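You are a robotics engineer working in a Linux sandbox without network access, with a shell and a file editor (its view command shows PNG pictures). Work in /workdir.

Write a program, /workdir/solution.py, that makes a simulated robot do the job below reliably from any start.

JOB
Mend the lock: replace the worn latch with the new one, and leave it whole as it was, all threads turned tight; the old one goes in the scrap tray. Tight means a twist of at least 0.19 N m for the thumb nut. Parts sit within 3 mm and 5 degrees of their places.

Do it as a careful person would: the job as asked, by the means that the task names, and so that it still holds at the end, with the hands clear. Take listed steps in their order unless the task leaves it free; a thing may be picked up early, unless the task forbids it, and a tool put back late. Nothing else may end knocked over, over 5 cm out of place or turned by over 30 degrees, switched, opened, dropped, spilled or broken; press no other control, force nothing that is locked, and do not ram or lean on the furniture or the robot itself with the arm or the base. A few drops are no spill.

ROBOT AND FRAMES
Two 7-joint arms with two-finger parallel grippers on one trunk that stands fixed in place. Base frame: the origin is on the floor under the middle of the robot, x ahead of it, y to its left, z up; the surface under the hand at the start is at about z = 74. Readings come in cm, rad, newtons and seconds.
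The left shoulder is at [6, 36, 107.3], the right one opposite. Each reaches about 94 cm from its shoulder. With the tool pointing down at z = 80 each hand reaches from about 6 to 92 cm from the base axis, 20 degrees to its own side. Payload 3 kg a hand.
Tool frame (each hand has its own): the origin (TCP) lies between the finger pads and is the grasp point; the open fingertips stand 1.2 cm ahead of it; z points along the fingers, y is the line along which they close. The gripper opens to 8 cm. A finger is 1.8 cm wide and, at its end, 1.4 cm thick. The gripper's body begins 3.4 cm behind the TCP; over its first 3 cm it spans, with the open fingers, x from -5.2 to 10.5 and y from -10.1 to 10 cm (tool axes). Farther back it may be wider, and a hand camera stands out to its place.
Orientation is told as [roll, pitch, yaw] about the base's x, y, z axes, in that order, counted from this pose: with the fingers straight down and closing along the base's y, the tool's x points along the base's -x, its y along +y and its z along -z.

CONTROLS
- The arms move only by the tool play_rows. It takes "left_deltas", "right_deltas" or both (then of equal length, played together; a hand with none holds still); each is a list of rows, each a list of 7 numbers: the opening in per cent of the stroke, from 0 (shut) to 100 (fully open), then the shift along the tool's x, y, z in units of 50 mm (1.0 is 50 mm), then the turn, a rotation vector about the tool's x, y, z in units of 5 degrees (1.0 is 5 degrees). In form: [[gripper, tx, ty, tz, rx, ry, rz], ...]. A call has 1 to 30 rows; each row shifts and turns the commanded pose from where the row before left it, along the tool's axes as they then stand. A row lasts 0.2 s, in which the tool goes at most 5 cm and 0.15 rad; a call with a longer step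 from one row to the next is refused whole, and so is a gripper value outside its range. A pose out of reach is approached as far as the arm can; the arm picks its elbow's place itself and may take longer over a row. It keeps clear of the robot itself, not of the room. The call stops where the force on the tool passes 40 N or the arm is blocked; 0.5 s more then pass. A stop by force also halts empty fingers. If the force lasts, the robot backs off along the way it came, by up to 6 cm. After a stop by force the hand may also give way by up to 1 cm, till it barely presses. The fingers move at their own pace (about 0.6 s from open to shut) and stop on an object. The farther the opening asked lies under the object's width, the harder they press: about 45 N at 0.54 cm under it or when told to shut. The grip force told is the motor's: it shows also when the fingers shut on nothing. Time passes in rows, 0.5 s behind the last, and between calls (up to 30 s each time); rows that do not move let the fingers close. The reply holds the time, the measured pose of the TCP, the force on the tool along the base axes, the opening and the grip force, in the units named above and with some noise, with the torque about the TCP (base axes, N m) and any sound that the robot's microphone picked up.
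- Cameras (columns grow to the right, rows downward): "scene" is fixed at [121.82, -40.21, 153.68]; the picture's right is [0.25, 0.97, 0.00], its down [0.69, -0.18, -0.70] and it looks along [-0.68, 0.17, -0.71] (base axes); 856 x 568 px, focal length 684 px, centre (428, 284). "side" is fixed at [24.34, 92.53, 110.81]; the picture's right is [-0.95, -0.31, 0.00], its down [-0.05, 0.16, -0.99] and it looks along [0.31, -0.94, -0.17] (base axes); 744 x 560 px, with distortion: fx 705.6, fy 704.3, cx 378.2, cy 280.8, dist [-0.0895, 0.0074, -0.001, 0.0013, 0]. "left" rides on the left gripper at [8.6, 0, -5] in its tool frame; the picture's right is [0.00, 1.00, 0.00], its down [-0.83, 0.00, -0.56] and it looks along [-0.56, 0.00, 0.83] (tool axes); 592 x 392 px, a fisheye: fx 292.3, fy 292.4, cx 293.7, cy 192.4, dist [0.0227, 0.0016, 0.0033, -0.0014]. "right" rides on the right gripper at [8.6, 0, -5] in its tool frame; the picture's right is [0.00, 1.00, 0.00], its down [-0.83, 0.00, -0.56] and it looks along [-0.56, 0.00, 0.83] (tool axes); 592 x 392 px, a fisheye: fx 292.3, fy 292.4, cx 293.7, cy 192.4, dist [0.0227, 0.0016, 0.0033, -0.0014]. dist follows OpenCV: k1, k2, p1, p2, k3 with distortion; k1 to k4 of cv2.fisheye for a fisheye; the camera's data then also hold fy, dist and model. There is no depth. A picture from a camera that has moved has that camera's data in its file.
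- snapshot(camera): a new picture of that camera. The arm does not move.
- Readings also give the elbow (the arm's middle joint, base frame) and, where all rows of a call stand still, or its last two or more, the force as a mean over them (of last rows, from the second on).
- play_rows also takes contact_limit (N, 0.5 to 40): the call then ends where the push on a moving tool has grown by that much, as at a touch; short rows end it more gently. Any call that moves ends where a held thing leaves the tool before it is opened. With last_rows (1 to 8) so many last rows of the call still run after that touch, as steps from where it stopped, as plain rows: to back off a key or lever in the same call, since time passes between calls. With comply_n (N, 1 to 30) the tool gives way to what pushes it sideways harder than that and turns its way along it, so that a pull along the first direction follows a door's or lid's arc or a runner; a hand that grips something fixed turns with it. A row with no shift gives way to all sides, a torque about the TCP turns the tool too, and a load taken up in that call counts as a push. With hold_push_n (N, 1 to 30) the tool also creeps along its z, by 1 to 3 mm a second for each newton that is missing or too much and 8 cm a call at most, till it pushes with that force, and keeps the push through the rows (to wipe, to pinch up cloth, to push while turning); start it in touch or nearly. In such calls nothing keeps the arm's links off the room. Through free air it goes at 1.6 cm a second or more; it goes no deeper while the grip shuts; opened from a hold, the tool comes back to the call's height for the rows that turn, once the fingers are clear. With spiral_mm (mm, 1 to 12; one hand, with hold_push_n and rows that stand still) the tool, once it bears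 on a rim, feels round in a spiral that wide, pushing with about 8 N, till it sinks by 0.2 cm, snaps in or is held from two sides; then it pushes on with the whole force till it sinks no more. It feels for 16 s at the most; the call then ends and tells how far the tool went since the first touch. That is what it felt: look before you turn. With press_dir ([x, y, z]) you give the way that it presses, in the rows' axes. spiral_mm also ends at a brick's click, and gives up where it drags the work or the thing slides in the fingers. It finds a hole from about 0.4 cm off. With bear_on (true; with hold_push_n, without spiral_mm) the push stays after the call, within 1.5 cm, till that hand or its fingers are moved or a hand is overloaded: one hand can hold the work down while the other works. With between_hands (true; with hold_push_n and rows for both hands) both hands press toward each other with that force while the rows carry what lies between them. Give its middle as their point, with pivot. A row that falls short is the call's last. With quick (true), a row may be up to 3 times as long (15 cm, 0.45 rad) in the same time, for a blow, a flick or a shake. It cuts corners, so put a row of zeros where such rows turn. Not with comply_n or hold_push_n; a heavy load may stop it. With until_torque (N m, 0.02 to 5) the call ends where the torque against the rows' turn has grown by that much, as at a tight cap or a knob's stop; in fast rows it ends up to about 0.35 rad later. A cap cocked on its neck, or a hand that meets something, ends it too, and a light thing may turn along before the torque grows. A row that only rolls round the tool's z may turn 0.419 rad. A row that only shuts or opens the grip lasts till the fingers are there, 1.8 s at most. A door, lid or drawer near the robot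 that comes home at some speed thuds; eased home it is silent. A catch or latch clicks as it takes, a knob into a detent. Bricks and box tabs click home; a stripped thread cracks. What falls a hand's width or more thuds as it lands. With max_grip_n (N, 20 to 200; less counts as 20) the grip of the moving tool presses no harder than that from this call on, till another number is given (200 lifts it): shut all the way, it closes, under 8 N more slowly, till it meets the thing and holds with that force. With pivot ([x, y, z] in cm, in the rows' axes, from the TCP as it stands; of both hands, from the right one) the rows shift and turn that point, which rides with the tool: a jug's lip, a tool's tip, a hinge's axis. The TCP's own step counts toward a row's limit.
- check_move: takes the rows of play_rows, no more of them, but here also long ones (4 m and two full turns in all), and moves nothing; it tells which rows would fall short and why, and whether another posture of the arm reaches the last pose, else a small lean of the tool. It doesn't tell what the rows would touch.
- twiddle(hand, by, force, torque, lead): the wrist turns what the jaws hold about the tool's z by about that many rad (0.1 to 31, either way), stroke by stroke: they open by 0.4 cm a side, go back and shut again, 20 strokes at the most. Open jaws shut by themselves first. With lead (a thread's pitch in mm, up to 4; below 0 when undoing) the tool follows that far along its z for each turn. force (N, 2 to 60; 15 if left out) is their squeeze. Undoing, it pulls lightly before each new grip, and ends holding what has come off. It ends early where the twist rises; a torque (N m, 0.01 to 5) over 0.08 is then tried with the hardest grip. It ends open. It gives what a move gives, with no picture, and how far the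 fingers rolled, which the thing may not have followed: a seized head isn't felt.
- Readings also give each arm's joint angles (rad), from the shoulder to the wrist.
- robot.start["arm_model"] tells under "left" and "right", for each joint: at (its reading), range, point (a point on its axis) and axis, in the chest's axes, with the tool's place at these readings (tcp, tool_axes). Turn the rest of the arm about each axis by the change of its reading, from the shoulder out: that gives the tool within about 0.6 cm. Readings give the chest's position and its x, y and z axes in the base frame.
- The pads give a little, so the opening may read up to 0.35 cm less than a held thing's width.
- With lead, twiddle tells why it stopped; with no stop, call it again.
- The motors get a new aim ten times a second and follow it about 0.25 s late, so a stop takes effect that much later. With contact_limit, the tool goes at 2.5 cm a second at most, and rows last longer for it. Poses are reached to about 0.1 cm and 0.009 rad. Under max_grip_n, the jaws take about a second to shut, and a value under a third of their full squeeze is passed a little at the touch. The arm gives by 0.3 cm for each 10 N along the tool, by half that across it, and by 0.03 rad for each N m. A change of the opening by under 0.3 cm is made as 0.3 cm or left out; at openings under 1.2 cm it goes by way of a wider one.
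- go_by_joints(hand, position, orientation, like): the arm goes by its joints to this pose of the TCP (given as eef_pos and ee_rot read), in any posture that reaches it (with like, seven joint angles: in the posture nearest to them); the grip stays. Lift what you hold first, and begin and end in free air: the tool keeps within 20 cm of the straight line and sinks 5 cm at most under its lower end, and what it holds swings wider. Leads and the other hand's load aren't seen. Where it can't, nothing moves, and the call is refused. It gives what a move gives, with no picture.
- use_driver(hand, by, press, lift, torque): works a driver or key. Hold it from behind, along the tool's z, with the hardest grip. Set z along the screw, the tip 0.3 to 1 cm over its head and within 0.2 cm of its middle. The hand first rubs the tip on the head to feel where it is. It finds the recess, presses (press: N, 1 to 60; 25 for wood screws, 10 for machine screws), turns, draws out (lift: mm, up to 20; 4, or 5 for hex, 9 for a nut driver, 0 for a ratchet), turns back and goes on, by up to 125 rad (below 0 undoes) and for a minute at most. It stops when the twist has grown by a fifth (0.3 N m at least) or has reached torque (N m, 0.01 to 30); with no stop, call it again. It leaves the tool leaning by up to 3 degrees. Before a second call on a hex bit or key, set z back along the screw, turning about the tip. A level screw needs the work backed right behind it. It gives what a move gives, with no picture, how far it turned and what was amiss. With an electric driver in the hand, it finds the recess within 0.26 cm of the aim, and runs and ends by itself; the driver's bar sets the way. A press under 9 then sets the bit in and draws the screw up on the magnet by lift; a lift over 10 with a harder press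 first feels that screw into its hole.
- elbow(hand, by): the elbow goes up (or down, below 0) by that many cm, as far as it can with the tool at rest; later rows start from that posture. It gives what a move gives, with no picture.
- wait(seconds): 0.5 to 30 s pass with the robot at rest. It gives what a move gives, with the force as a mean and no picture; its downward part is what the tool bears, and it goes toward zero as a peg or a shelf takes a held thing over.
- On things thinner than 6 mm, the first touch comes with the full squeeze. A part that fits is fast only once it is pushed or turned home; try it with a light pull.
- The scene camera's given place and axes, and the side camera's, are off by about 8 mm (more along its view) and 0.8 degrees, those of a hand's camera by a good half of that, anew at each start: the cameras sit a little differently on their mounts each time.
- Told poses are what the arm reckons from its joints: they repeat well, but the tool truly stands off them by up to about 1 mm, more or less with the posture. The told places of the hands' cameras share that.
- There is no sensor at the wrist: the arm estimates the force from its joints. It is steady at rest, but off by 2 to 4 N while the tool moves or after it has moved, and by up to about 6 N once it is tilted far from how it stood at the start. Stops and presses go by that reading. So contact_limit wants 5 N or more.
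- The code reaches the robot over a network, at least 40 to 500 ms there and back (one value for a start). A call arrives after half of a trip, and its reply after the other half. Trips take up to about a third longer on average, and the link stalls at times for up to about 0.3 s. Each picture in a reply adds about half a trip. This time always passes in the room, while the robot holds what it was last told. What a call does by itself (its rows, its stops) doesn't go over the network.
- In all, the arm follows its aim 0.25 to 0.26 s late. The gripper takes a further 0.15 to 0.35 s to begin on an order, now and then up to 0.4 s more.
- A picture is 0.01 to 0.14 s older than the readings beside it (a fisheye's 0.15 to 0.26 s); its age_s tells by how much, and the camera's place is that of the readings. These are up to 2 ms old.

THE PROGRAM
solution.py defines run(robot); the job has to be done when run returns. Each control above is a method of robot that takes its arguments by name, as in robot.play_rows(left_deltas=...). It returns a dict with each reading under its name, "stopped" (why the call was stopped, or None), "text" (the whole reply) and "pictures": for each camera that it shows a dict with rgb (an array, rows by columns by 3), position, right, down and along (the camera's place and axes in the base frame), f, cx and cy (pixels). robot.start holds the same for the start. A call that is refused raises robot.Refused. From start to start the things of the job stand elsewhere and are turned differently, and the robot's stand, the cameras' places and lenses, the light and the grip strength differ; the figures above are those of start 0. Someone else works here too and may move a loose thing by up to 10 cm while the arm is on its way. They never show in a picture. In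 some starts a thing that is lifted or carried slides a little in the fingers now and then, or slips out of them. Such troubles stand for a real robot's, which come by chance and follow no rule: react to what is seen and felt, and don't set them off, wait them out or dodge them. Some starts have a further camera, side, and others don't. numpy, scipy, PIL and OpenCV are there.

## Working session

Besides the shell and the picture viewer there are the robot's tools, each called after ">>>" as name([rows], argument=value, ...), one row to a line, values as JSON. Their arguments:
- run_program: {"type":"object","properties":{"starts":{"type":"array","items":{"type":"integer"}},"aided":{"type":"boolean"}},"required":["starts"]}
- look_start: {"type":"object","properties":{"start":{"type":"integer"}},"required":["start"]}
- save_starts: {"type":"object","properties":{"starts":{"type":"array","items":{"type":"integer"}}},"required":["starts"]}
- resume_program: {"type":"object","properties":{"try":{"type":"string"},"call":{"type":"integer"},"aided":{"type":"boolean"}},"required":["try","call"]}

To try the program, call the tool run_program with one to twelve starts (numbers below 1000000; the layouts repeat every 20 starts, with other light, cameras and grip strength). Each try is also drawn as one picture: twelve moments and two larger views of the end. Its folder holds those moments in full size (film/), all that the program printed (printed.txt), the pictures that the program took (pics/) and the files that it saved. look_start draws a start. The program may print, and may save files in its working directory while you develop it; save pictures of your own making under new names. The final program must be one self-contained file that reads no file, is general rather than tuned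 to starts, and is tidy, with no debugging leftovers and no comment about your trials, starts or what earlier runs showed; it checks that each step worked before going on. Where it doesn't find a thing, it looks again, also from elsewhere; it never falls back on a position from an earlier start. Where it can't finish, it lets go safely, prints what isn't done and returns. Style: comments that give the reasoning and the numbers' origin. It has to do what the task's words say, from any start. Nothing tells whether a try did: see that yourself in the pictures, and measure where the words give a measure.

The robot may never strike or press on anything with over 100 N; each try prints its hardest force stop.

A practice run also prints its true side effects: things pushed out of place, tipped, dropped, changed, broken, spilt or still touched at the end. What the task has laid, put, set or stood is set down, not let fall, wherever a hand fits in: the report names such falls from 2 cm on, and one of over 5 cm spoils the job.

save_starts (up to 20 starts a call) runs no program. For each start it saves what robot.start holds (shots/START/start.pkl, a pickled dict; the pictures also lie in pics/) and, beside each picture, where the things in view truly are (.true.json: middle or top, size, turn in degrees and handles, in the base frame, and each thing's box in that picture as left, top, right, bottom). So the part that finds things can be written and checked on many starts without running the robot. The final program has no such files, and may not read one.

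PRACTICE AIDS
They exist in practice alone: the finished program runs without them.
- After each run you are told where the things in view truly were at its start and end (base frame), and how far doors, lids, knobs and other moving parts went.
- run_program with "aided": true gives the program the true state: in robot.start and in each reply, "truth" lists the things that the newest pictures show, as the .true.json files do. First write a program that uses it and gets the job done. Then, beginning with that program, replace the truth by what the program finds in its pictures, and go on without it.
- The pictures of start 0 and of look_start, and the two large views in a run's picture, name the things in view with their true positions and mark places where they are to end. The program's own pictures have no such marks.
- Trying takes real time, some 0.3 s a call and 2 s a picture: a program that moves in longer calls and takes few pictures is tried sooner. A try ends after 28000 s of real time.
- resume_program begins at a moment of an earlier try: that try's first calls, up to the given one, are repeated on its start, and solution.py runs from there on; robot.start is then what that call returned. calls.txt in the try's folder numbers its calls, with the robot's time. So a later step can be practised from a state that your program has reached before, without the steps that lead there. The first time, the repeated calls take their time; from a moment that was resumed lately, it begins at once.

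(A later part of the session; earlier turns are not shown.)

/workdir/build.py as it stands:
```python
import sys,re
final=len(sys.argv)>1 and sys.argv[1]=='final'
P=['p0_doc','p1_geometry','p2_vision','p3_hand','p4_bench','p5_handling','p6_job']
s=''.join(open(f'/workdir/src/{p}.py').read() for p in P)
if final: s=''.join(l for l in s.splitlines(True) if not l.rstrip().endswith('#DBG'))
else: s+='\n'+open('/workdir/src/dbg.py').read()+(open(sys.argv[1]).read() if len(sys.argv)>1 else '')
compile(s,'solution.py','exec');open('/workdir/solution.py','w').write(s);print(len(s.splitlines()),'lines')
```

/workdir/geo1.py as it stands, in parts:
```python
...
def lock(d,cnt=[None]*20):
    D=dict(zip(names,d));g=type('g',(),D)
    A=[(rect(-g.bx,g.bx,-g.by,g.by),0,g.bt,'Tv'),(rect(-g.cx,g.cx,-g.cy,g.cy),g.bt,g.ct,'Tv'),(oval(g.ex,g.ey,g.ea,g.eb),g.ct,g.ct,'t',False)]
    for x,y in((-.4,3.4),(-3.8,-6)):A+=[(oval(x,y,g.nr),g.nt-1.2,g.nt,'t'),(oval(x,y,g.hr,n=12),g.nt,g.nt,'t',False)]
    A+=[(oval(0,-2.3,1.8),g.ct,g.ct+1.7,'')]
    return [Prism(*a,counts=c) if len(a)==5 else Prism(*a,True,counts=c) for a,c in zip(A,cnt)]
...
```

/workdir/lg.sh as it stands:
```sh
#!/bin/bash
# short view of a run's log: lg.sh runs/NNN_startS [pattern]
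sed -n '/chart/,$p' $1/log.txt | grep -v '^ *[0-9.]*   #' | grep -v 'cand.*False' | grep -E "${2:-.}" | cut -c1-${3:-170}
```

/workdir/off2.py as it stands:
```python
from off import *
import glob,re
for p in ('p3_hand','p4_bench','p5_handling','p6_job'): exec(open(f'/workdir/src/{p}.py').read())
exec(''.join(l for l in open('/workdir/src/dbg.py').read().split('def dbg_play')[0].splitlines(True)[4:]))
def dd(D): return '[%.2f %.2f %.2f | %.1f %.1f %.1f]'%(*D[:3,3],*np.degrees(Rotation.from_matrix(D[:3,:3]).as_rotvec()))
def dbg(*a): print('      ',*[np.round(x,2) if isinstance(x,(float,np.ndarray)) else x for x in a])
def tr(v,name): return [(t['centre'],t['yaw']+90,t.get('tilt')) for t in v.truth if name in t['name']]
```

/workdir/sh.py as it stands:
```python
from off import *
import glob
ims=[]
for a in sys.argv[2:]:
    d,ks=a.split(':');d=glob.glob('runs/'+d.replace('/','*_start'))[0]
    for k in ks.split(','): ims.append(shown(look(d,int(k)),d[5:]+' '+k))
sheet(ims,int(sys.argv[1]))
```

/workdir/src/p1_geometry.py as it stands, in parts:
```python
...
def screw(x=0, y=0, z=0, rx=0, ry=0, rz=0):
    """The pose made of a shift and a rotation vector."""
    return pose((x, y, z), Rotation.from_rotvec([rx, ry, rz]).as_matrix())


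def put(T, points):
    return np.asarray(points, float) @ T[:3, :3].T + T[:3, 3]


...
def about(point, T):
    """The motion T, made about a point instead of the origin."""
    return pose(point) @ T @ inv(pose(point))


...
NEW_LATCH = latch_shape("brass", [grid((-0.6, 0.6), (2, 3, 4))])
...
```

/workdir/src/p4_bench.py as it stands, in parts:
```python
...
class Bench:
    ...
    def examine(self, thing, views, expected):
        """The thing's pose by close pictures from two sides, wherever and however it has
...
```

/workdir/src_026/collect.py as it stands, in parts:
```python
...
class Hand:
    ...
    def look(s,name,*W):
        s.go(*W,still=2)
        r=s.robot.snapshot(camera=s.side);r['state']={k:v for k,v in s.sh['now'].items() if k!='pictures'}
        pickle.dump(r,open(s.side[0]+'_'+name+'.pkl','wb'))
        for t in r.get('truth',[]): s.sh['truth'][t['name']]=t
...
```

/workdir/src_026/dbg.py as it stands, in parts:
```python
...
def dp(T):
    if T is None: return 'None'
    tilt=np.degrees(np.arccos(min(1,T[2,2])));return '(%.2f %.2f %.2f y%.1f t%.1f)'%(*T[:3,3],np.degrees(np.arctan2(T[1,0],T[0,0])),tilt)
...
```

>>> run_program(starts=[119,124,125,126,127,128], aided=true)

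```text
start 119: the program ran to its end; ended at 2714 s after 1359 calls; force stops 1, the hardest at 40 N; side effects: none; picture: runs/029_start119/film.png
truly, at the start (base frame, cm): new latch middle [37.8, 6.9, 74.8], turned 173.0 degrees; lock cover middle [59.0, -11.0, 79.0], turned -90.0 degrees; thumb nut middle [58.6, -7.6, 79.2], turned -90.0 degrees; thumb nut middle [55.2, -17.0, 79.2], turned -90.0 degrees; worn latch middle [61.2, -7.8, 77.0], turned -90.0 degrees; lock scrap top [70.9, 16.2, 74.4], turned -57.0 degrees; scrap tray middle [70.9, 16.2, 75.5], turned -57.0 degrees; cover rest middle [62.0, -35.5, 74.6], turned -90.0 degrees; leaflet middle [84.3, -22.4, 87.3], turned -79.0 degrees
truly, at the end (base frame, cm): new latch middle [61.2, -7.8, 77.0], turned -90.0 degrees; lock cover middle [61.9, -35.6, 76.2], turned -90.0 degrees; thumb nut middle [44.2, -6.9, 74.9], turned -124.0 degrees; thumb nut middle [41.0, -15.9, 74.9], turned -119.0 degrees; worn latch middle [71.5, 16.8, 75.2], turned -86.0 degrees; lock scrap top [70.9, 16.2, 74.4], turned -57.0 degrees; scrap tray middle [70.9, 16.2, 75.5], turned -57.0 degrees; leaflet middle [87.0, -21.8, 87.3], turned -85.0 degrees; cover rest middle [62.0, -35.5, 74.6], turned -90.0 degrees
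solution.py:1757: RuntimeWarning: invalid value encountered in arccos
  tilt=np.degrees(np.arccos(min(1,T[2,2])));return '(%.2f %.2f %.2f y%.1f t%.1f)'%(*T[:3,3],np.degrees(np.arctan2(T[1,0],T[0,0])),tilt)
[193, 166, 368, 167, 111, 114, 149, 90, 228, 149]

start 124: the program ran to its end; ended at 3793 s after 1528 calls; force stops 0; side effects: none; picture: runs/029_start124/film.png
truly, at the start (base frame, cm): new latch middle [42.8, 9.9, 74.8], turned 157.0 degrees; lock cover middle [59.0, -11.0, 79.0], turned -90.0 degrees; thumb nut middle [58.6, -7.6, 79.2], turned -90.0 degrees; thumb nut middle [55.2, -17.0, 79.2], turned -90.0 degrees; worn latch middle [61.2, -7.8, 77.0], turned -90.0 degrees; lock scrap top [70.0, 12.3, 74.4], turned -65.0 degrees; cover rest middle [62.0, -35.5, 74.6], turned -90.0 degrees; scrap tray middle [70.0, 12.3, 75.5], turned -65.0 degrees; leaflet middle [90.3, -24.2, 87.3], turned -77.0 degrees
truly, at the end (base frame, cm): new latch middle [61.2, -7.8, 77.0], turned -90.0 degrees; lock cover middle [62.1, -35.5, 76.2], turned -90.0 degrees; thumb nut middle [42.7, -7.7, 74.9], turned -128.0 degrees; thumb nut middle [50.0, -16.9, 74.9], turned 15.0 degrees; worn latch middle [70.4, 12.6, 75.2], turned -93.0 degrees; lock scrap top [70.0, 12.3, 74.4], turned -65.0 degrees; scrap tray middle [70.0, 12.3, 75.5], turned -65.0 degrees; cover rest middle [62.0, -35.5, 74.6], turned -90.0 degrees; leaflet middle [90.3, -24.2, 87.3], turned -77.0 degrees
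truly, parts that move: oat flaker crank turns from 0 (shut) to 360 (open) degrees: 0 at the start, 0 to 0 on the way, 0 at the end
solution.py:1757: RuntimeWarning: invalid value encountered in arccos
  tilt=np.degrees(np.arccos(min(1,T[2,2])));return '(%.2f %.2f %.2f y%.1f t%.1f)'%(*T[:3,3],np.degrees(np.arctan2(T[1,0],T[0,0])),tilt)
[119, 223, 126, 160, 110, 174, 160, 70, 1464, 165]

start 125: the program ran to its end; ended at 2477 s after 1232 calls; force stops 0; side effects: none; picture: runs/029_start125/film.png
truly, at the start (base frame, cm): new latch middle [45.6, -11.2, 74.8], turned -109.0 degrees; lock cover middle [64.0, -16.0, 79.0], turned -90.0 degrees; thumb nut middle [63.6, -12.6, 79.2], turned -90.0 degrees; thumb nut middle [60.2, -22.0, 79.2], turned -90.0 degrees; worn latch middle [66.2, -12.8, 77.0], turned -90.0 degrees; lock scrap top [73.0, 3.9, 74.4], turned -8.0 degrees; cover rest middle [67.0, -40.5, 74.6], turned -90.0 degrees; leaflet middle [89.9, -29.5, 87.3], turned -87.0 degrees
truly, at the end (base frame, cm): new latch middle [66.2, -12.8, 77.0], turned -90.0 degrees; lock cover middle [67.0, -40.6, 76.2], turned -89.0 degrees; thumb nut middle [47.2, -22.6, 74.9], turned -50.0 degrees; thumb nut middle [50.0, -31.0, 74.9], turned -130.0 degrees; worn latch middle [72.0, 3.6, 75.2], turned 171.0 degrees; lock scrap top [73.0, 4.3, 74.4], turned -9.0 degrees; scrap tray middle [73.0, 4.3, 75.5], turned -9.0 degrees; leaflet middle [91.4, -29.4, 87.3], turned -89.0 degrees; cover rest middle [67.0, -40.5, 74.6], turned -90.0 degrees
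truly, parts that move: red mailer tuck flap turns from 90 (shut) to 0 (open) degrees: -0 at the start, -0 to -0 on the way, -0 at the end
solution.py:1757: RuntimeWarning: invalid value encountered in arccos
  tilt=np.degrees(np.arccos(min(1,T[2,2])));return '(%.2f %.2f %.2f y%.1f t%.1f)'%(*T[:3,3],np.degrees(np.arctan2(T[1,0],T[0,0])),tilt)
[63, 132, 170, 235, 209, 107, 186, 111, 140, 242]

start 126: the program ran to its end; ended at 2423 s after 1253 calls; force stops 0; side effects: none; picture: runs/029_start126/film.png
truly, at the start (base frame, cm): new latch middle [47.8, -4.6, 74.8], turned -69.0 degrees; lock cover middle [64.0, -11.0, 79.0], turned -90.0 degrees; thumb nut middle [63.6, -7.6, 79.2], turned -90.0 degrees; thumb nut middle [60.2, -17.0, 79.2], turned -90.0 degrees; worn latch middle [66.2, -7.8, 77.0], turned -90.0 degrees; lock scrap top [65.2, 17.0, 74.4], turned 0.0 degrees; scrap tray middle [65.2, 17.0, 75.5], turned 0.0 degrees; cover rest middle [67.0, -35.5, 74.6], turned -90.0 degrees
truly, at the end (base frame, cm): new latch middle [66.2, -7.8, 77.0], turned -90.0 degrees; lock cover middle [66.9, -35.5, 76.2], turned -90.0 degrees; thumb nut middle [49.9, -19.0, 74.9], turned -125.0 degrees; thumb nut middle [54.5, -18.8, 74.9], turned 3.0 degrees; worn latch middle [65.1, 16.9, 75.2], turned -180.0 degrees; lock scrap top [65.2, 17.0, 74.4], turned 0.0 degrees; scrap tray middle [65.2, 17.0, 75.5], turned 0.0 degrees; cover rest middle [67.0, -35.5, 74.6], turned -90.0 degrees; leaflet middle [95.9, -19.8, 87.3], turned -91.0 degrees
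solution.py:1757: RuntimeWarning: invalid value encountered in arccos
  tilt=np.degrees(np.arccos(min(1,T[2,2])));return '(%.2f %.2f %.2f y%.1f t%.1f)'%(*T[:3,3],np.degrees(np.arctan2(T[1,0],T[0,0])),tilt)
[145, 141, 190, 108, 139, 106, 80, 67, 197, 160]

start 127: the program ran to its end; ended at 3288 s after 1649 calls; force stops 1, the hardest at 40 N; side effects: none; picture: runs/029_start127/film.png
truly, at the start (base frame, cm): new latch middle [47.1, -1.2, 74.8], turned -21.0 degrees; lock cover middle [64.0, -16.0, 79.0], turned -90.0 degrees; thumb nut middle [63.6, -12.6, 79.2], turned -90.0 degrees; thumb nut middle [60.2, -22.0, 79.2], turned -90.0 degrees; worn latch middle [66.2, -12.8, 77.0], turned -90.0 degrees; lock scrap top [67.1, 9.5, 74.4], turned -107.0 degrees; scrap tray middle [67.1, 9.5, 75.5], turned -107.0 degrees; cover rest middle [67.0, -40.5, 74.6], turned -90.0 degrees
truly, at the end (base frame, cm): new latch middle [67.9, -15.0, 76.9], turned -86.0 degrees; lock cover middle [67.0, -40.6, 76.2], turned -90.0 degrees; thumb nut middle [50.0, -16.0, 74.9], turned -123.0 degrees; thumb nut middle [50.0, -25.0, 74.9], turned -123.0 degrees; worn latch middle [67.1, 9.5, 75.2], turned -121.0 degrees; lock scrap top [67.1, 9.5, 74.4], turned -107.0 degrees; cover rest middle [67.0, -40.5, 74.6], turned -90.0 degrees; leaflet middle [94.3, -23.4, 87.3], turned -94.0 degrees; scrap tray middle [67.1, 9.5, 75.5], turned -107.0 degrees
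solution.py:1757: RuntimeWarning: invalid value encountered in arccos
  tilt=np.degrees(np.arccos(min(1,T[2,2])));return '(%.2f %.2f %.2f y%.1f t%.1f)'%(*T[:3,3],np.degrees(np.arctan2(T[1,0],T[0,0])),tilt)
[172, 146, 113, 109, 141, 74, 368, 129, 133, 'STUCK']

start 128: the program ran to its end; ended at 2058 s after 1081 calls; force stops 2, the hardest at 40 N; side effects: none; picture: runs/029_start128/film.png
truly, at the start (base frame, cm): new latch middle [48.1, 10.9, 74.8], turned 102.0 degrees; lock cover middle [59.0, -11.0, 79.0], turned -90.0 degrees; thumb nut middle [58.6, -7.6, 79.2], turned -90.0 degrees; thumb nut middle [55.2, -17.0, 79.2], turned -90.0 degrees; worn latch middle [61.2, -7.8, 77.0], turned -90.0 degrees; lock scrap top [61.0, 16.4, 74.4], turned -81.0 degrees; cover rest middle [62.0, -35.5, 74.6], turned -90.0 degrees; scrap tray middle [61.0, 16.4, 75.5], turned -81.0 degrees; leaflet middle [91.0, -25.7, 87.3], turned -87.0 degrees
truly, at the end (base frame, cm): new latch middle [61.2, -7.8, 77.0], turned -90.0 degrees; lock cover middle [62.0, -35.6, 76.2], turned -90.0 degrees; thumb nut middle [43.9, -13.0, 74.9], turned -117.0 degrees; thumb nut middle [40.9, -19.0, 74.9], turned -121.0 degrees; worn latch middle [61.9, 15.6, 75.2], turned -110.0 degrees; lock scrap top [61.0, 16.4, 74.4], turned -81.0 degrees; scrap tray middle [61.0, 16.4, 75.5], turned -81.0 degrees; cover rest middle [62.0, -35.5, 74.6], turned -90.0 degrees; leaflet middle [91.0, -25.7, 87.3], turned -87.0 degrees
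solution.py:1757: RuntimeWarning: invalid value encountered in arccos
  tilt=np.degrees(np.arccos(min(1,T[2,2])));return '(%.2f %.2f %.2f y%.1f t%.1f)'%(*T[:3,3],np.degrees(np.arctan2(T[1,0],T[0,0])),tilt)
[143, 44, 45, 228, 241, 127, 191, 61, 8, 107]
```

```bash
cd /workdir && ./lg.sh runs/029_start124 'plan|drag|TROUBLE|DROP|RECOV|roll' 120 | tac | sed -n '/RECOVERED 1464/,/DROP/p' | tac | awk 'NR<=22 || NR%6==0'; for s in 119 127 128; do echo == $s; grep -B3 -A1 'limit at 40' runs/029_start$s/log.txt | grep -v TROUBLE | cut -c1-175; done
```

```text
2123.4 DROP (53.67 -5.84 79.81 y-2.4 t0.2)
2460.5 roll over (61.84 -41.35 76.18 y-100.1 t92.0) 10.97 right (66.04 -38.19 78.22 y-84.9 tnan)
2460.5 plan new latch (61.84 -41.35 76.18 y-100.1 t92.0) cost 0.0 right [-0.90 -1.40 0.55 | -69.3 -69.3 69.3] stop None
2467.5 TROUBLE the new latch is no longer where it was
2836.2 TROUBLE the new latch is nowhere to be seen
3147.4 TROUBLE the left hand did not get where it was sent (None)
3198.6 TROUBLE the right hand did not get where it was sent (None)
3449.0 roll over (55.75 -4.18 77.54 y-161.6 t41.8) 9.332 right (52.14 -6.47 83.01 y-88.2 t180.0)
3449.0 plan new latch (55.75 -4.18 77.54 y-161.6 t41.8) cost 0.472 right [-0.00 -3.40 1.45 | 0.0 -0.0 -90.0] stop None
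3464.3 TROUBLE the new latch is no longer where it was
3475.5 roll over (54.88 -3.85 78.93 y24.9 t130.9) 10.907 right (58.79 -6.45 82.60 y-87.5 t180.0)
3475.5 plan new latch (54.88 -3.85 78.93 y24.9 t130.9) cost 0.361 right [0.00 -0.00 -0.35 | -127.3 127.3 -0.0] stop None
3544.3 plan new latch (54.19 20.04 73.91 y-90.0 t4.6) cost 0.498 right [0.00 -1.40 1.45 | 0.0 0.0 90.0] stop None
3592.8 RECOVERED 1464
== 119
1090.1   #581 LOOK 98 new l[68.9, -6.3, 74.7] y-13.0 t176 lock [61.9, -35.6, 76.2] y0.0 t0 thumb[44.2, -6.9, 74.9] y-34.0 t0 thumb[41.0, -15.9, 74.9] y-29.0 t0 worn [71.5, 16.
1090.1    recognise new latch (68.94 -6.41 75.46 y166.9 t176.1) 0.926
1091.8   #582 r 1  [69.5, -4.0, 82.93] [-0.003, -0.064, 1.339] F [0.0, 0.3, 2.0] tz -0.01 w 2.7 0.0 el 121.19 j 0.653 -0.559  
1093.2   #583 r 3  [69.65, -4.09, 79.04] [-0.012, -0.075, 1.346] F [-2.1, -0.7, 2.7] tz -0.01 w 2.7 0.0 el 119.0 j 0.632 -0.545 STOP stopped in row 3 (right hand): the force o
1094.2   #584 r 1  [69.65, -4.1, 79.04] [-0.012, -0.075, 1.346] F [0.0, 0.1, 0.4] tz 0.03 w 3.38 0.2 el 119.0 j 0.632 -0.545  stops so far: 1, the hardest at 40 N
== 127
2277.7   #1199 l 1  [67.61, -17.08, 81.64] [0.136, -0.141, -1.524] F [-0.2, 0.3, 0.0] tz 0.03 w 2.63 0.1 el 112.41 j 0.56 -0.559  
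2280.9   #1200 l 13 {'contact_limit': 6} [67.91, -17.42, 79.03] [0.129, -0.145, -1.524] F [-0.3, -0.3, 0.4] tz 0.06 w 2.63 0.0 el 109.81 j 0.55 -0.585  
2281.7   #1201 l 1  [67.95, -17.44, 79.16] [0.129, -0.145, -1.524] F [0.6, -1.0, 1.1] tz 0.06 w 2.63 0.0 el 109.91 j 0.55 -0.583  
2282.7   #1202 l 1  [68.28, -17.4, 79.16] [0.133, -0.148, -1.527] F [0.1, 0.9, 0.0] tz 0.09 w 1.55 39.9 el 109.58 j 0.55 -0.593 STOP stopped in row 1 (left hand): the force on
2284.8   #1203 l 8 {'contact_limit': 20} [68.24, -17.44, 82.21] [0.133, -0.148, -1.527] F [-0.7, 2.1, 0.8] tz -0.01 w 0.0 29.6 el 111.69 j 0.56 -0.588  stops so far: 1, the ha
== 128
1217.5   #645 r 1  [62.66, -6.43, 83.08] [0.002, -0.004, 0.0] F [-1.1, 0.8, 0.3] tz 0.1 w 0.0 35.2 el 128.3 j -0.283 0.316  
1221.5   #646 r 23 {'contact_limit': 6} [62.64, -6.45, 80.01] [0.002, -0.004, 0.0] F [0.1, -0.2, 1.2] tz -0.02 w 0.0 34.9 el 126.71 j -0.26 0.304 STOP stopped in row 17 (right
1222.8   #647 r 8 {'contact_limit': 6} [62.63, -6.44, 80.01] [0.0, 0.004, 0.0] F [-1.6, 0.9, 1.2] tz -0.07 w 0.0 34.3 el 126.71 j -0.26 0.305 STOP stopped in row 3 (right hand
1225.3   #648 r 14 {'hold_push_n': 8, 'contact_limit': 20} [65.02, -6.47, 79.25] [0.0, 0.005, 0.0] F [-0.8, -0.8, 0.6] tz 0.06 w 0.0 2.9 el 124.9 j -0.251 0.293 STOP stopped i
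1227.0   #649 r 5  [65.01, -6.45, 83.24] [0.0, 0.005, 0.0] F [-0.3, 0.0, 0.0] tz -0.03 w 0.0 0.1 el 127.0 j -0.269 0.309  stops so far: 1, the hardest at 40 N
--
1249.9   #660 r 13 {'contact_limit': 6} [62.74, -11.3, 79.28] [0.0, 0.023, 1.649] F [-0.4, 0.3, 1.3] tz -0.06 w 1.76 0.1 el 127.81 j -0.03 -1.223 STOP stopped in row 13 (right
1251.1   #661 r 3 {'contact_limit': 6} [62.74, -11.3, 79.28] [-0.002, 0.03, 1.655] F [-0.7, 0.6, 1.3] tz -0.01 w 1.76 0.0 el 127.8 j -0.033 -1.22 STOP stopped in row 3 (right 
1252.0   #662 r 1  [62.76, -11.29, 79.37] [-0.002, 0.03, 1.655] F [-0.7, 0.0, -0.3] tz -0.07 w 1.76 0.0 el 127.82 j -0.033 -1.22  stops so far: 1, the hardest at 40 N
1253.1   #663 r 1  [62.76, -11.27, 79.69] [-0.004, 0.028, 1.655] F [0.6, 0.5, 2.0] tz 0.05 w 0.0 0.1 el 127.98 j -0.031 -1.222 STOP stopped in row 1 (right hand): the force on
```

```bash
cd /workdir && awk '$1>2123 && $1<2300' runs/029_start124/log.txt | grep -E 'LOOK|expected|searched' | cut -c1-90 | head -16; k=$(awk '$1>2123' runs/029_start124/log.txt | grep LOOK | head -1 | awk '{print $4}'); python3 sh.py 2 029/124:$k,$((k+1)),$((k+2)),$((k+3))
```

```text
2131.9   #1020 LOOK 189 new l[55.5, -0.4, 77.1] y-1.0 t42 lock [62.1, -35.5, 76.2] y0.0 t0
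2135.7   #1022 LOOK 190 new l[55.5, -0.4, 77.1] y-1.0 t42 lock [62.1, -35.5, 76.2] y0.0 t0
2135.7    expected new latch (54.98 -6.18 80.21 y5.7 t115.0) 0.468
2135.7    searched new latch (54.98 -6.18 80.21 y5.7 t115.0) 0.468
2148.9   #1024 LOOK 191 new l[55.5, -0.4, 77.1] y-1.0 t42 lock [62.1, -35.5, 76.2] y0.0 t0
2152.5   #1026 LOOK 192 new l[55.5, -0.4, 77.1] y-1.0 t42 lock [62.1, -35.5, 76.2] y0.0 t0
2156.3   #1028 LOOK 193 new l[55.5, -0.4, 77.1] y-1.0 t42 lock [62.1, -35.5, 76.2] y0.0 t0
2156.3    expected new latch (56.49 -1.09 75.34 y16.7 t173.9) 0.376
2156.3    searched new latch (54.91 -8.37 77.24 y-82.5 t86.6) 0.414
2169.7   #1030 LOOK 194 new l[55.5, -0.4, 77.1] y-1.0 t42 lock [62.1, -35.5, 76.2] y0.0 t0
2173.6   #1032 LOOK 195 new l[55.5, -0.4, 77.1] y-1.0 t42 lock [62.1, -35.5, 76.2] y0.0 t0
2173.6    expected new latch (57.42 -7.90 75.88 y139.2 t96.6) 0.428
2173.6    searched new latch (57.42 -7.90 75.88 y139.2 t96.6) 0.428
2186.7   #1034 LOOK 196 new l[55.5, -0.4, 77.1] y-1.0 t42 lock [62.1, -35.5, 76.2] y0.0 t0
2190.6   #1036 LOOK 197 new l[55.5, -0.4, 77.1] y-1.0 t42 lock [62.1, -35.5, 76.2] y0.0 t0
2190.6    expected new latch (59.81 -12.44 74.00 y60.1 t0.0) 0.194
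```

View /workdir/v/a.png

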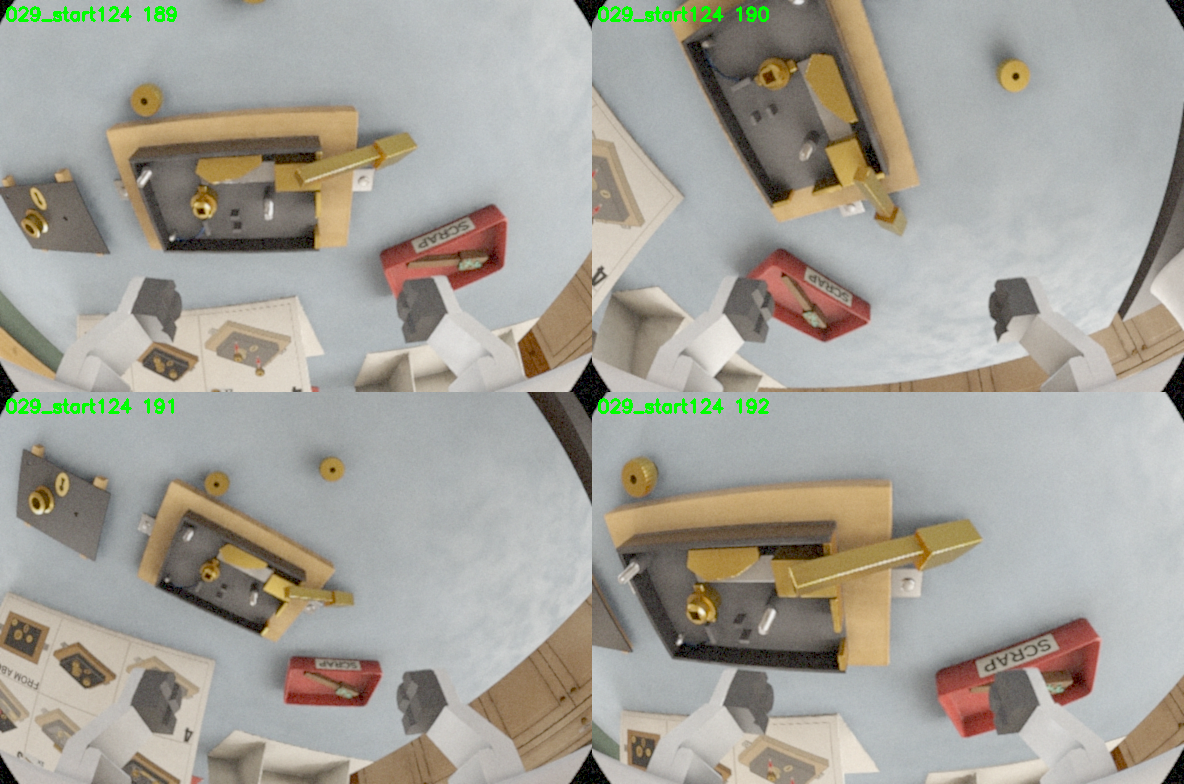

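```bash
cd /workdir && cat > t16.py <<'E'
from off2 import *
B=Bench();B.lock.pose=screw(59,-11,74);B.cover.pose=screw(62,-35.5,75.15)
for pitches in ((0,.25,-.25),(0,.25,-.25,.65,-.65)):
  tum=[screw(rz=flip) @ screw(rx=pitch) @ screw(ry=roll * np.pi / 2) for flip in (0, np.pi) for pitch in pitches for roll in range(4)]
  NEW_LATCH.tumbles=[about(NEW_LATCH.centre,t) for t in tum]
  for ks,e in (((189,190),screw(53.67,-5.84,79.81)),((192,193),screw(56.5,-1,74))):
    t=time.time();T=B.examine(B.new,[look('runs/029_start124',k) for k in ks],e)
    print(pitches,ks,None if T is None else put(T,NEW_LATCH.centre),dp(T),round(time.time()-t,1))
E
python3 t16.py
```

```text
          expected new latch (54.89 -6.15 80.35 y15.4 t114.2) 0.35
          searched new latch (55.93 -7.49 79.45 y-73.0 t101.9) 0.46
(0, 0.25, -0.25) (189, 190) None None 9.5
          expected new latch (56.24 -1.04 74.21 y-177.3 t5.3) 0.39
          searched new latch (56.74 -2.39 76.41 y-25.9 t97.0) 0.43
(0, 0.25, -0.25) (192, 193) None None 9.1
          expected new latch (54.89 -6.15 80.35 y15.4 t114.2) 0.35
          searched new latch (55.93 -7.50 79.44 y-74.0 t101.5) 0.46
(0, 0.25, -0.25, 0.65, -0.65) (189, 190) None None 15.8
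          expected new latch (56.24 -1.04 74.21 y-177.3 t5.3) 0.39
          searched new latch (56.74 -2.39 76.41 y-25.9 t97.0) 0.43
(0, 0.25, -0.25, 0.65, -0.65) (192, 193) None None 16.1
```

```bash
cd /workdir && sed -i 's/np.arccos(min(1,T\[2,2\]))/np.arccos(np.clip(T[2,2],-1,1))/' src/dbg.py && python3 build.py && cp -r src src_030
```

```text
1776 lines
```

>>> run_program(starts=[130,131,132,133,134,135,136,137,138,139,140,141], aided=true)

```text
start 130: the program ran to its end; ended at 998 s after 568 calls; force stops 0; side effects: none; picture: runs/030_start130/film.png
truly, at the start (base frame, cm): new latch middle [52.1, 22.6, 74.8], turned 23.0 degrees; lock cover middle [59.0, -6.0, 79.0], turned -90.0 degrees; thumb nut middle [58.6, -2.6, 79.2], turned -90.0 degrees; thumb nut middle [55.2, -12.0, 79.2], turned -90.0 degrees; worn latch middle [61.2, -2.8, 77.0], turned -90.0 degrees; lock scrap top [72.7, 19.4, 74.4], turned -113.0 degrees; scrap tray middle [72.7, 19.4, 75.5], turned -113.0 degrees; cover rest middle [62.0, -30.5, 74.6], turned -90.0 degrees; leaflet middle [87.2, -13.7, 87.3], turned -97.0 degrees
truly, at the end (base frame, cm): new latch middle [61.2, -2.9, 77.0], turned -90.0 degrees; lock cover middle [59.0, -6.1, 79.0], turned -90.0 degrees; thumb nut middle [58.6, -2.6, 79.2], turned 43.0 degrees; thumb nut middle [55.2, -12.0, 79.2], turned -26.0 degrees; worn latch middle [73.2, 19.2, 75.2], turned -142.0 degrees; lock scrap top [72.7, 19.4, 74.4], turned -113.0 degrees; oat flaker middle [56.0, -82.3, 101.8], turned 0.0 degrees; cover rest middle [62.0, -30.5, 74.6], turned -90.0 degrees; oat flaker crank middle [66.2, -85.0, 99.1], turned to 0.0 degrees (shut 0.0, open 360.0)
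truly, parts that move: oat flaker crank turns from 0 (shut) to 360 (open) degrees: 0 at the start, 0 to 0 on the way, 0 at the end
The lock is mended.

start 131: the program ran to its end; ended at 1041 s after 532 calls; force stops 0; side effects: none; picture: runs/030_start131/film.png
truly, at the start (base frame, cm): new latch middle [54.7, 17.0, 74.8], turned 31.0 degrees; lock cover middle [64.0, -6.0, 79.0], turned -90.0 degrees; thumb nut middle [63.6, -2.6, 79.2], turned -90.0 degrees; thumb nut middle [60.2, -12.0, 79.2], turned -90.0 degrees; worn latch middle [66.2, -2.8, 77.0], turned -90.0 degrees; lock scrap top [77.8, 15.3, 74.4], turned -101.0 degrees; cover rest middle [67.0, -30.5, 74.6], turned -90.0 degrees; scrap tray middle [77.8, 15.3, 75.5], turned -101.0 degrees; leaflet middle [93.8, -20.1, 87.3], turned -93.0 degrees
truly, at the end (base frame, cm): new latch middle [66.2, -2.8, 77.0], turned -90.0 degrees; lock cover middle [64.1, -6.0, 79.0], turned -90.0 degrees; thumb nut middle [63.6, -2.6, 79.2], turned 36.0 degrees; thumb nut middle [60.2, -12.0, 79.2], turned 34.0 degrees; worn latch middle [77.7, 15.2, 75.2], turned -101.0 degrees; lock scrap top [77.8, 15.3, 74.4], turned -101.0 degrees; oat flaker middle [61.0, -82.2, 101.8], turned 0.0 degrees
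The lock is mended.

start 132: the program ran to its end; ended at 1074 s after 548 calls; force stops 0; side effects: none; picture: runs/030_start132/film.png
truly, at the start (base frame, cm): new latch middle [59.2, 13.3, 74.8], turned 56.0 degrees; lock cover middle [59.0, -16.0, 79.0], turned -90.0 degrees; thumb nut middle [58.6, -12.6, 79.2], turned -90.0 degrees; thumb nut middle [55.2, -22.0, 79.2], turned -90.0 degrees; worn latch middle [61.2, -12.8, 77.0], turned -90.0 degrees; lock scrap top [74.2, 8.9, 74.4], turned -124.0 degrees; cover rest middle [62.0, -40.5, 74.6], turned -90.0 degrees; scrap tray middle [74.2, 8.9, 75.5], turned -124.0 degrees
truly, at the end (base frame, cm): new latch middle [61.2, -12.8, 77.0], turned -90.0 degrees; lock cover middle [59.1, -16.0, 79.0], turned -90.0 degrees; thumb nut middle [58.6, -12.6, 79.2], turned 42.0 degrees; thumb nut middle [55.2, -22.0, 79.2], turned 34.0 degrees; worn latch middle [74.2, 8.7, 75.2], turned -138.0 degrees; lock scrap top [74.2, 8.9, 74.4], turned -124.0 degrees; cover rest middle [62.0, -40.5, 74.6], turned -90.0 degrees; oat flaker middle [56.0, -92.3, 101.8], turned 0.0 degrees
The lock is mended.

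start 133: the program ran to its end; ended at 1116 s after 540 calls; force stops 1, the hardest at 40 N; side effects: none; picture: runs/030_start133/film.png
truly, at the start (base frame, cm): new latch middle [39.7, -4.3, 74.8], turned -129.0 degrees; lock cover middle [59.0, -11.0, 79.0], turned -90.0 degrees; thumb nut middle [58.6, -7.6, 79.2], turned -90.0 degrees; thumb nut middle [55.2, -17.0, 79.2], turned -90.0 degrees; worn latch middle [61.2, -7.8, 77.0], turned -90.0 degrees; lock scrap top [58.5, 17.9, 74.4], turned 109.0 degrees; cover rest middle [62.0, -35.5, 74.6], turned -90.0 degrees; scrap tray middle [58.5, 17.9, 75.5], turned 109.0 degrees
truly, at the end (base frame, cm): new latch middle [61.2, -7.9, 77.0], turned -90.0 degrees; lock cover middle [59.0, -11.0, 79.0], turned -90.0 degrees; thumb nut middle [58.6, -7.6, 79.2], turned 37.0 degrees; thumb nut middle [55.2, -17.0, 79.2], turned 29.0 degrees; worn latch middle [58.5, 17.9, 75.2], turned -85.0 degrees; lock scrap top [58.5, 17.9, 74.4], turned 109.0 degrees; oat flaker middle [56.0, -87.3, 101.8], turned 0.0 degrees; cover rest middle [62.0, -35.5, 74.6], turned -90.0 degrees
The lock is mended.

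start 134: the program ran to its end; ended at 1104 s after 586 calls; force stops 0; side effects: none; picture: runs/030_start134/film.png
truly, at the start (base frame, cm): new latch middle [46.4, 5.9, 74.8], turned -18.0 degrees; lock cover middle [69.0, -11.0, 79.0], turned -90.0 degrees; thumb nut middle [68.6, -7.6, 79.2], turned -90.0 degrees; thumb nut middle [65.2, -17.0, 79.2], turned -90.0 degrees; worn latch middle [71.2, -7.8, 77.0], turned -90.0 degrees; lock scrap top [75.5, 23.5, 74.4], turned 121.0 degrees; cover rest middle [72.0, -35.5, 74.6], turned -90.0 degrees; scrap tray middle [75.5, 23.5, 75.5], turned 121.0 degrees; leaflet middle [90.8, -26.0, 87.3], turned -87.0 degrees
truly, at the end (base frame, cm): new latch middle [71.2, -7.8, 77.0], turned -90.0 degrees; lock cover middle [69.1, -11.0, 79.0], turned -90.0 degrees; thumb nut middle [68.6, -7.6, 79.2], turned 35.0 degrees; thumb nut middle [65.2, -17.0, 79.2], turned 31.0 degrees; worn latch middle [76.2, 24.1, 75.2], turned -87.0 degrees; lock scrap top [75.5, 23.5, 74.4], turned 121.0 degrees; oat flaker middle [66.0, -87.2, 101.8], turned 0.0 degrees
The lock is mended.

start 135: the program ran to its end; ended at 981 s after 548 calls; force stops 0; side effects: none; picture: runs/030_start135/film.png
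truly, at the start (base frame, cm): new latch middle [57.7, 10.8, 74.8], turned -91.0 degrees; lock cover middle [59.0, -16.0, 79.0], turned -90.0 degrees; thumb nut middle [58.6, -12.6, 79.2], turned -90.0 degrees; thumb nut middle [55.2, -22.0, 79.2], turned -90.0 degrees; worn latch middle [61.2, -12.8, 77.0], turned -90.0 degrees; lock scrap top [74.8, 2.7, 74.4], turned -88.0 degrees; cover rest middle [62.0, -40.5, 74.6], turned -90.0 degrees; scrap tray middle [74.8, 2.7, 75.5], turned -88.0 degrees; leaflet middle [84.1, -35.3, 87.3], turned -88.0 degrees
truly, at the end (base frame, cm): new latch middle [61.2, -12.9, 77.0], turned -90.0 degrees; lock cover middle [59.1, -16.0, 79.0], turned -90.0 degrees; thumb nut middle [58.6, -12.6, 79.2], turned 37.0 degrees; thumb nut middle [55.2, -22.0, 79.2], turned 36.0 degrees; worn latch middle [74.1, 3.5, 75.2], turned 63.0 degrees; lock scrap top [74.8, 2.7, 74.4], turned -88.0 degrees; cover rest middle [62.0, -40.5, 74.6], turned -90.0 degrees; oat flaker middle [56.0, -92.3, 101.8], turned 0.0 degrees
The lock is mended.

start 136: the program ran to its end; ended at 1031 s after 561 calls; force stops 0; side effects: none; picture: runs/030_start136/film.png
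truly, at the start (base frame, cm): new latch middle [51.1, 7.1, 74.8], turned 158.0 degrees; lock cover middle [59.0, -11.0, 79.0], turned -90.0 degrees; thumb nut middle [58.6, -7.6, 79.2], turned -90.0 degrees; thumb nut middle [55.2, -17.0, 79.2], turned -90.0 degrees; worn latch middle [61.2, -7.8, 77.0], turned -90.0 degrees; lock scrap top [75.9, 11.9, 74.4], turned -92.0 degrees; cover rest middle [62.0, -35.5, 74.6], turned -90.0 degrees; scrap tray middle [75.9, 11.9, 75.5], turned -92.0 degrees
truly, at the end (base frame, cm): new latch middle [61.2, -7.9, 77.0], turned -90.0 degrees; lock cover middle [58.9, -11.0, 79.0], turned -90.0 degrees; thumb nut middle [58.6, -7.6, 79.2], turned 69.0 degrees; thumb nut middle [55.2, -17.0, 79.2], turned 38.0 degrees; worn latch middle [75.3, 11.0, 75.2], turned -91.0 degrees; lock scrap top [75.9, 11.9, 74.4], turned -92.0 degrees; oat flaker middle [56.0, -87.3, 101.8], turned 0.0 degrees; cover rest middle [62.0, -35.5, 74.6], turned -90.0 degrees
Trouble: the thumb nut is no longer where it was.
The lock is mended.

start 137: the program ran to its end; ended at 918 s after 535 calls; force stops 0; side effects: none; picture: runs/030_start137/film.png
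truly, at the start (base frame, cm): new latch middle [55.3, 10.0, 74.8], turned -107.0 degrees; lock cover middle [59.0, -11.0, 79.0], turned -90.0 degrees; thumb nut middle [58.6, -7.6, 79.2], turned -90.0 degrees; thumb nut middle [55.2, -17.0, 79.2], turned -90.0 degrees; worn latch middle [61.2, -7.8, 77.0], turned -90.0 degrees; lock scrap top [73.5, 15.7, 74.4], turned -68.0 degrees; cover rest middle [62.0, -35.5, 74.6], turned -90.0 degrees; scrap tray middle [73.5, 15.7, 75.5], turned -68.0 degrees; leaflet middle [88.5, -22.8, 87.3], turned -75.0 degrees
truly, at the end (base frame, cm): new latch middle [61.2, -7.8, 77.0], turned -90.0 degrees; lock cover middle [59.1, -11.0, 79.0], turned -90.0 degrees; thumb nut middle [58.6, -7.6, 79.2], turned 49.0 degrees; thumb nut middle [55.2, -17.0, 79.2], turned 38.0 degrees; worn latch middle [73.4, 15.6, 75.2], turned -83.0 degrees; lock scrap top [73.5, 15.7, 74.4], turned -68.0 degrees; oat flaker middle [56.0, -87.3, 101.8], turned 0.0 degrees; cover rest middle [62.0, -35.5, 74.6], turned -90.0 degrees
The lock is mended.

start 138: the program ran to its end; ended at 945 s after 535 calls; force stops 0; side effects: none; picture: runs/030_start138/film.png
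truly, at the start (base frame, cm): new latch middle [36.2, 1.8, 74.8], turned 162.0 degrees; lock cover middle [59.0, -11.0, 79.0], turned -90.0 degrees; thumb nut middle [58.6, -7.6, 79.2], turned -90.0 degrees; thumb nut middle [55.2, -17.0, 79.2], turned -90.0 degrees; worn latch middle [61.2, -7.8, 77.0], turned -90.0 degrees; lock scrap top [61.4, 25.1, 74.4], turned 155.0 degrees; scrap tray middle [61.4, 25.1, 75.5], turned 155.0 degrees; cover rest middle [62.0, -35.5, 74.6], turned -90.0 degrees; leaflet middle [86.8, -27.5, 87.3], turned -97.0 degrees
truly, at the end (base frame, cm): new latch middle [61.2, -7.8, 77.0], turned -90.0 degrees; lock cover middle [59.1, -10.9, 79.0], turned -90.0 degrees; thumb nut middle [58.6, -7.6, 79.2], turned 40.0 degrees; thumb nut middle [55.2, -17.0, 79.2], turned 30.0 degrees; worn latch middle [61.4, 25.3, 75.2], turned -176.0 degrees; lock scrap top [61.4, 25.1, 74.4], turned 155.0 degrees; oat flaker middle [56.0, -87.2, 101.8], turned 0.0 degrees; cover rest middle [62.0, -35.5, 74.6], turned -90.0 degrees
The lock is mended.

start 139: the program ran to its end; ended at 1151 s after 572 calls; force stops 0; side effects: none; picture: runs/030_start139/film.png
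truly, at the start (base frame, cm): new latch middle [37.8, 6.9, 74.8], turned 173.0 degrees; lock cover middle [59.0, -11.0, 79.0], turned -90.0 degrees; thumb nut middle [58.6, -7.6, 79.2], turned -90.0 degrees; thumb nut middle [55.2, -17.0, 79.2], turned -90.0 degrees; worn latch middle [61.2, -7.8, 77.0], turned -90.0 degrees; lock scrap top [70.9, 16.2, 74.4], turned -57.0 degrees; cover rest middle [62.0, -35.5, 74.6], turned -90.0 degrees; leaflet middle [84.3, -22.4, 87.3], turned -79.0 degrees; scrap tray middle [70.9, 16.2, 75.5], turned -57.0 degrees
truly, at the end (base frame, cm): new latch middle [61.2, -7.8, 77.0], turned -90.0 degrees; lock cover middle [59.0, -11.0, 79.0], turned -90.0 degrees; thumb nut middle [58.6, -7.6, 79.2], turned 124.0 degrees; thumb nut middle [55.2, -17.0, 79.2], turned 33.0 degrees; worn latch middle [70.8, 16.1, 75.2], turned -57.0 degrees; lock scrap top [70.9, 16.2, 74.4], turned -57.0 degrees; oat flaker middle [56.0, -87.2, 101.8], turned 0.0 degrees; cover rest middle [62.0, -35.5, 74.6], turned -90.0 degrees
Trouble: the new latch slipped out of the fingers.
The lock is mended.

start 140: the program ran to its end; ended at 1025 s after 549 calls; force stops 0; side effects: none; picture: runs/030_start140/film.png
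truly, at the start (base frame, cm): new latch middle [52.2, -5.3, 74.8], turned 44.0 degrees; lock cover middle [64.0, -21.0, 79.0], turned -90.0 degrees; thumb nut middle [63.6, -17.6, 79.2], turned -90.0 degrees; thumb nut middle [60.2, -27.0, 79.2], turned -90.0 degrees; worn latch middle [66.2, -17.8, 77.0], turned -90.0 degrees; lock scrap top [86.0, -8.7, 74.4], turned -100.0 degrees; cover rest middle [67.0, -45.5, 74.6], turned -90.0 degrees; scrap tray middle [86.0, -8.7, 75.5], turned -100.0 degrees
truly, at the end (base frame, cm): new latch middle [66.2, -17.8, 77.0], turned -90.0 degrees; lock cover middle [64.1, -21.0, 79.0], turned -90.0 degrees; thumb nut middle [63.6, -17.6, 79.2], turned 33.0 degrees; thumb nut middle [60.2, -27.0, 79.2], turned 27.0 degrees; worn latch middle [85.7, -9.9, 75.2], turned 105.0 degrees; lock scrap top [85.8, -8.8, 74.4], turned -100.0 degrees; cover rest middle [67.0, -45.5, 74.6], turned -90.0 degrees
truly, parts that move: red mailer tuck flap turns from 90 (shut) to 0 (open) degrees: -0 at the start, -0 to -0 on the way, -0 at the end
The lock is mended.

start 141: the program ran to its end; ended at 1169 s after 584 calls; force stops 1, the hardest at 40 N; side effects: none; picture: runs/030_start141/film.png
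truly, at the start (base frame, cm): new latch middle [45.8, 6.9, 74.8], turned 163.0 degrees; lock cover middle [59.0, -11.0, 79.0], turned -90.0 degrees; thumb nut middle [58.6, -7.6, 79.2], turned -90.0 degrees; thumb nut middle [55.2, -17.0, 79.2], turned -90.0 degrees; worn latch middle [61.2, -7.8, 77.0], turned -90.0 degrees; lock scrap top [70.8, 11.3, 74.4], turned -102.0 degrees; scrap tray middle [70.8, 11.3, 75.5], turned -102.0 degrees; cover rest middle [62.0, -35.5, 74.6], turned -90.0 degrees
truly, at the end (base frame, cm): new latch middle [61.2, -7.9, 77.0], turned -90.0 degrees; lock cover middle [59.1, -11.0, 79.0], turned -90.0 degrees; thumb nut middle [58.6, -7.6, 79.2], turned 48.0 degrees; thumb nut middle [55.2, -17.0, 79.2], turned 88.0 degrees; worn latch middle [70.7, 11.3, 75.2], turned -102.0 degrees; lock scrap top [70.8, 11.3, 74.4], turned -102.0 degrees; oat flaker middle [56.0, -87.3, 101.8], turned 0.0 degrees; cover rest middle [62.0, -35.5, 74.6], turned -90.0 degrees
Trouble: the thumb nut slipped out of the fingers.
Trouble: the thumb nut slipped out of the fingers.
The lock is mended.
```

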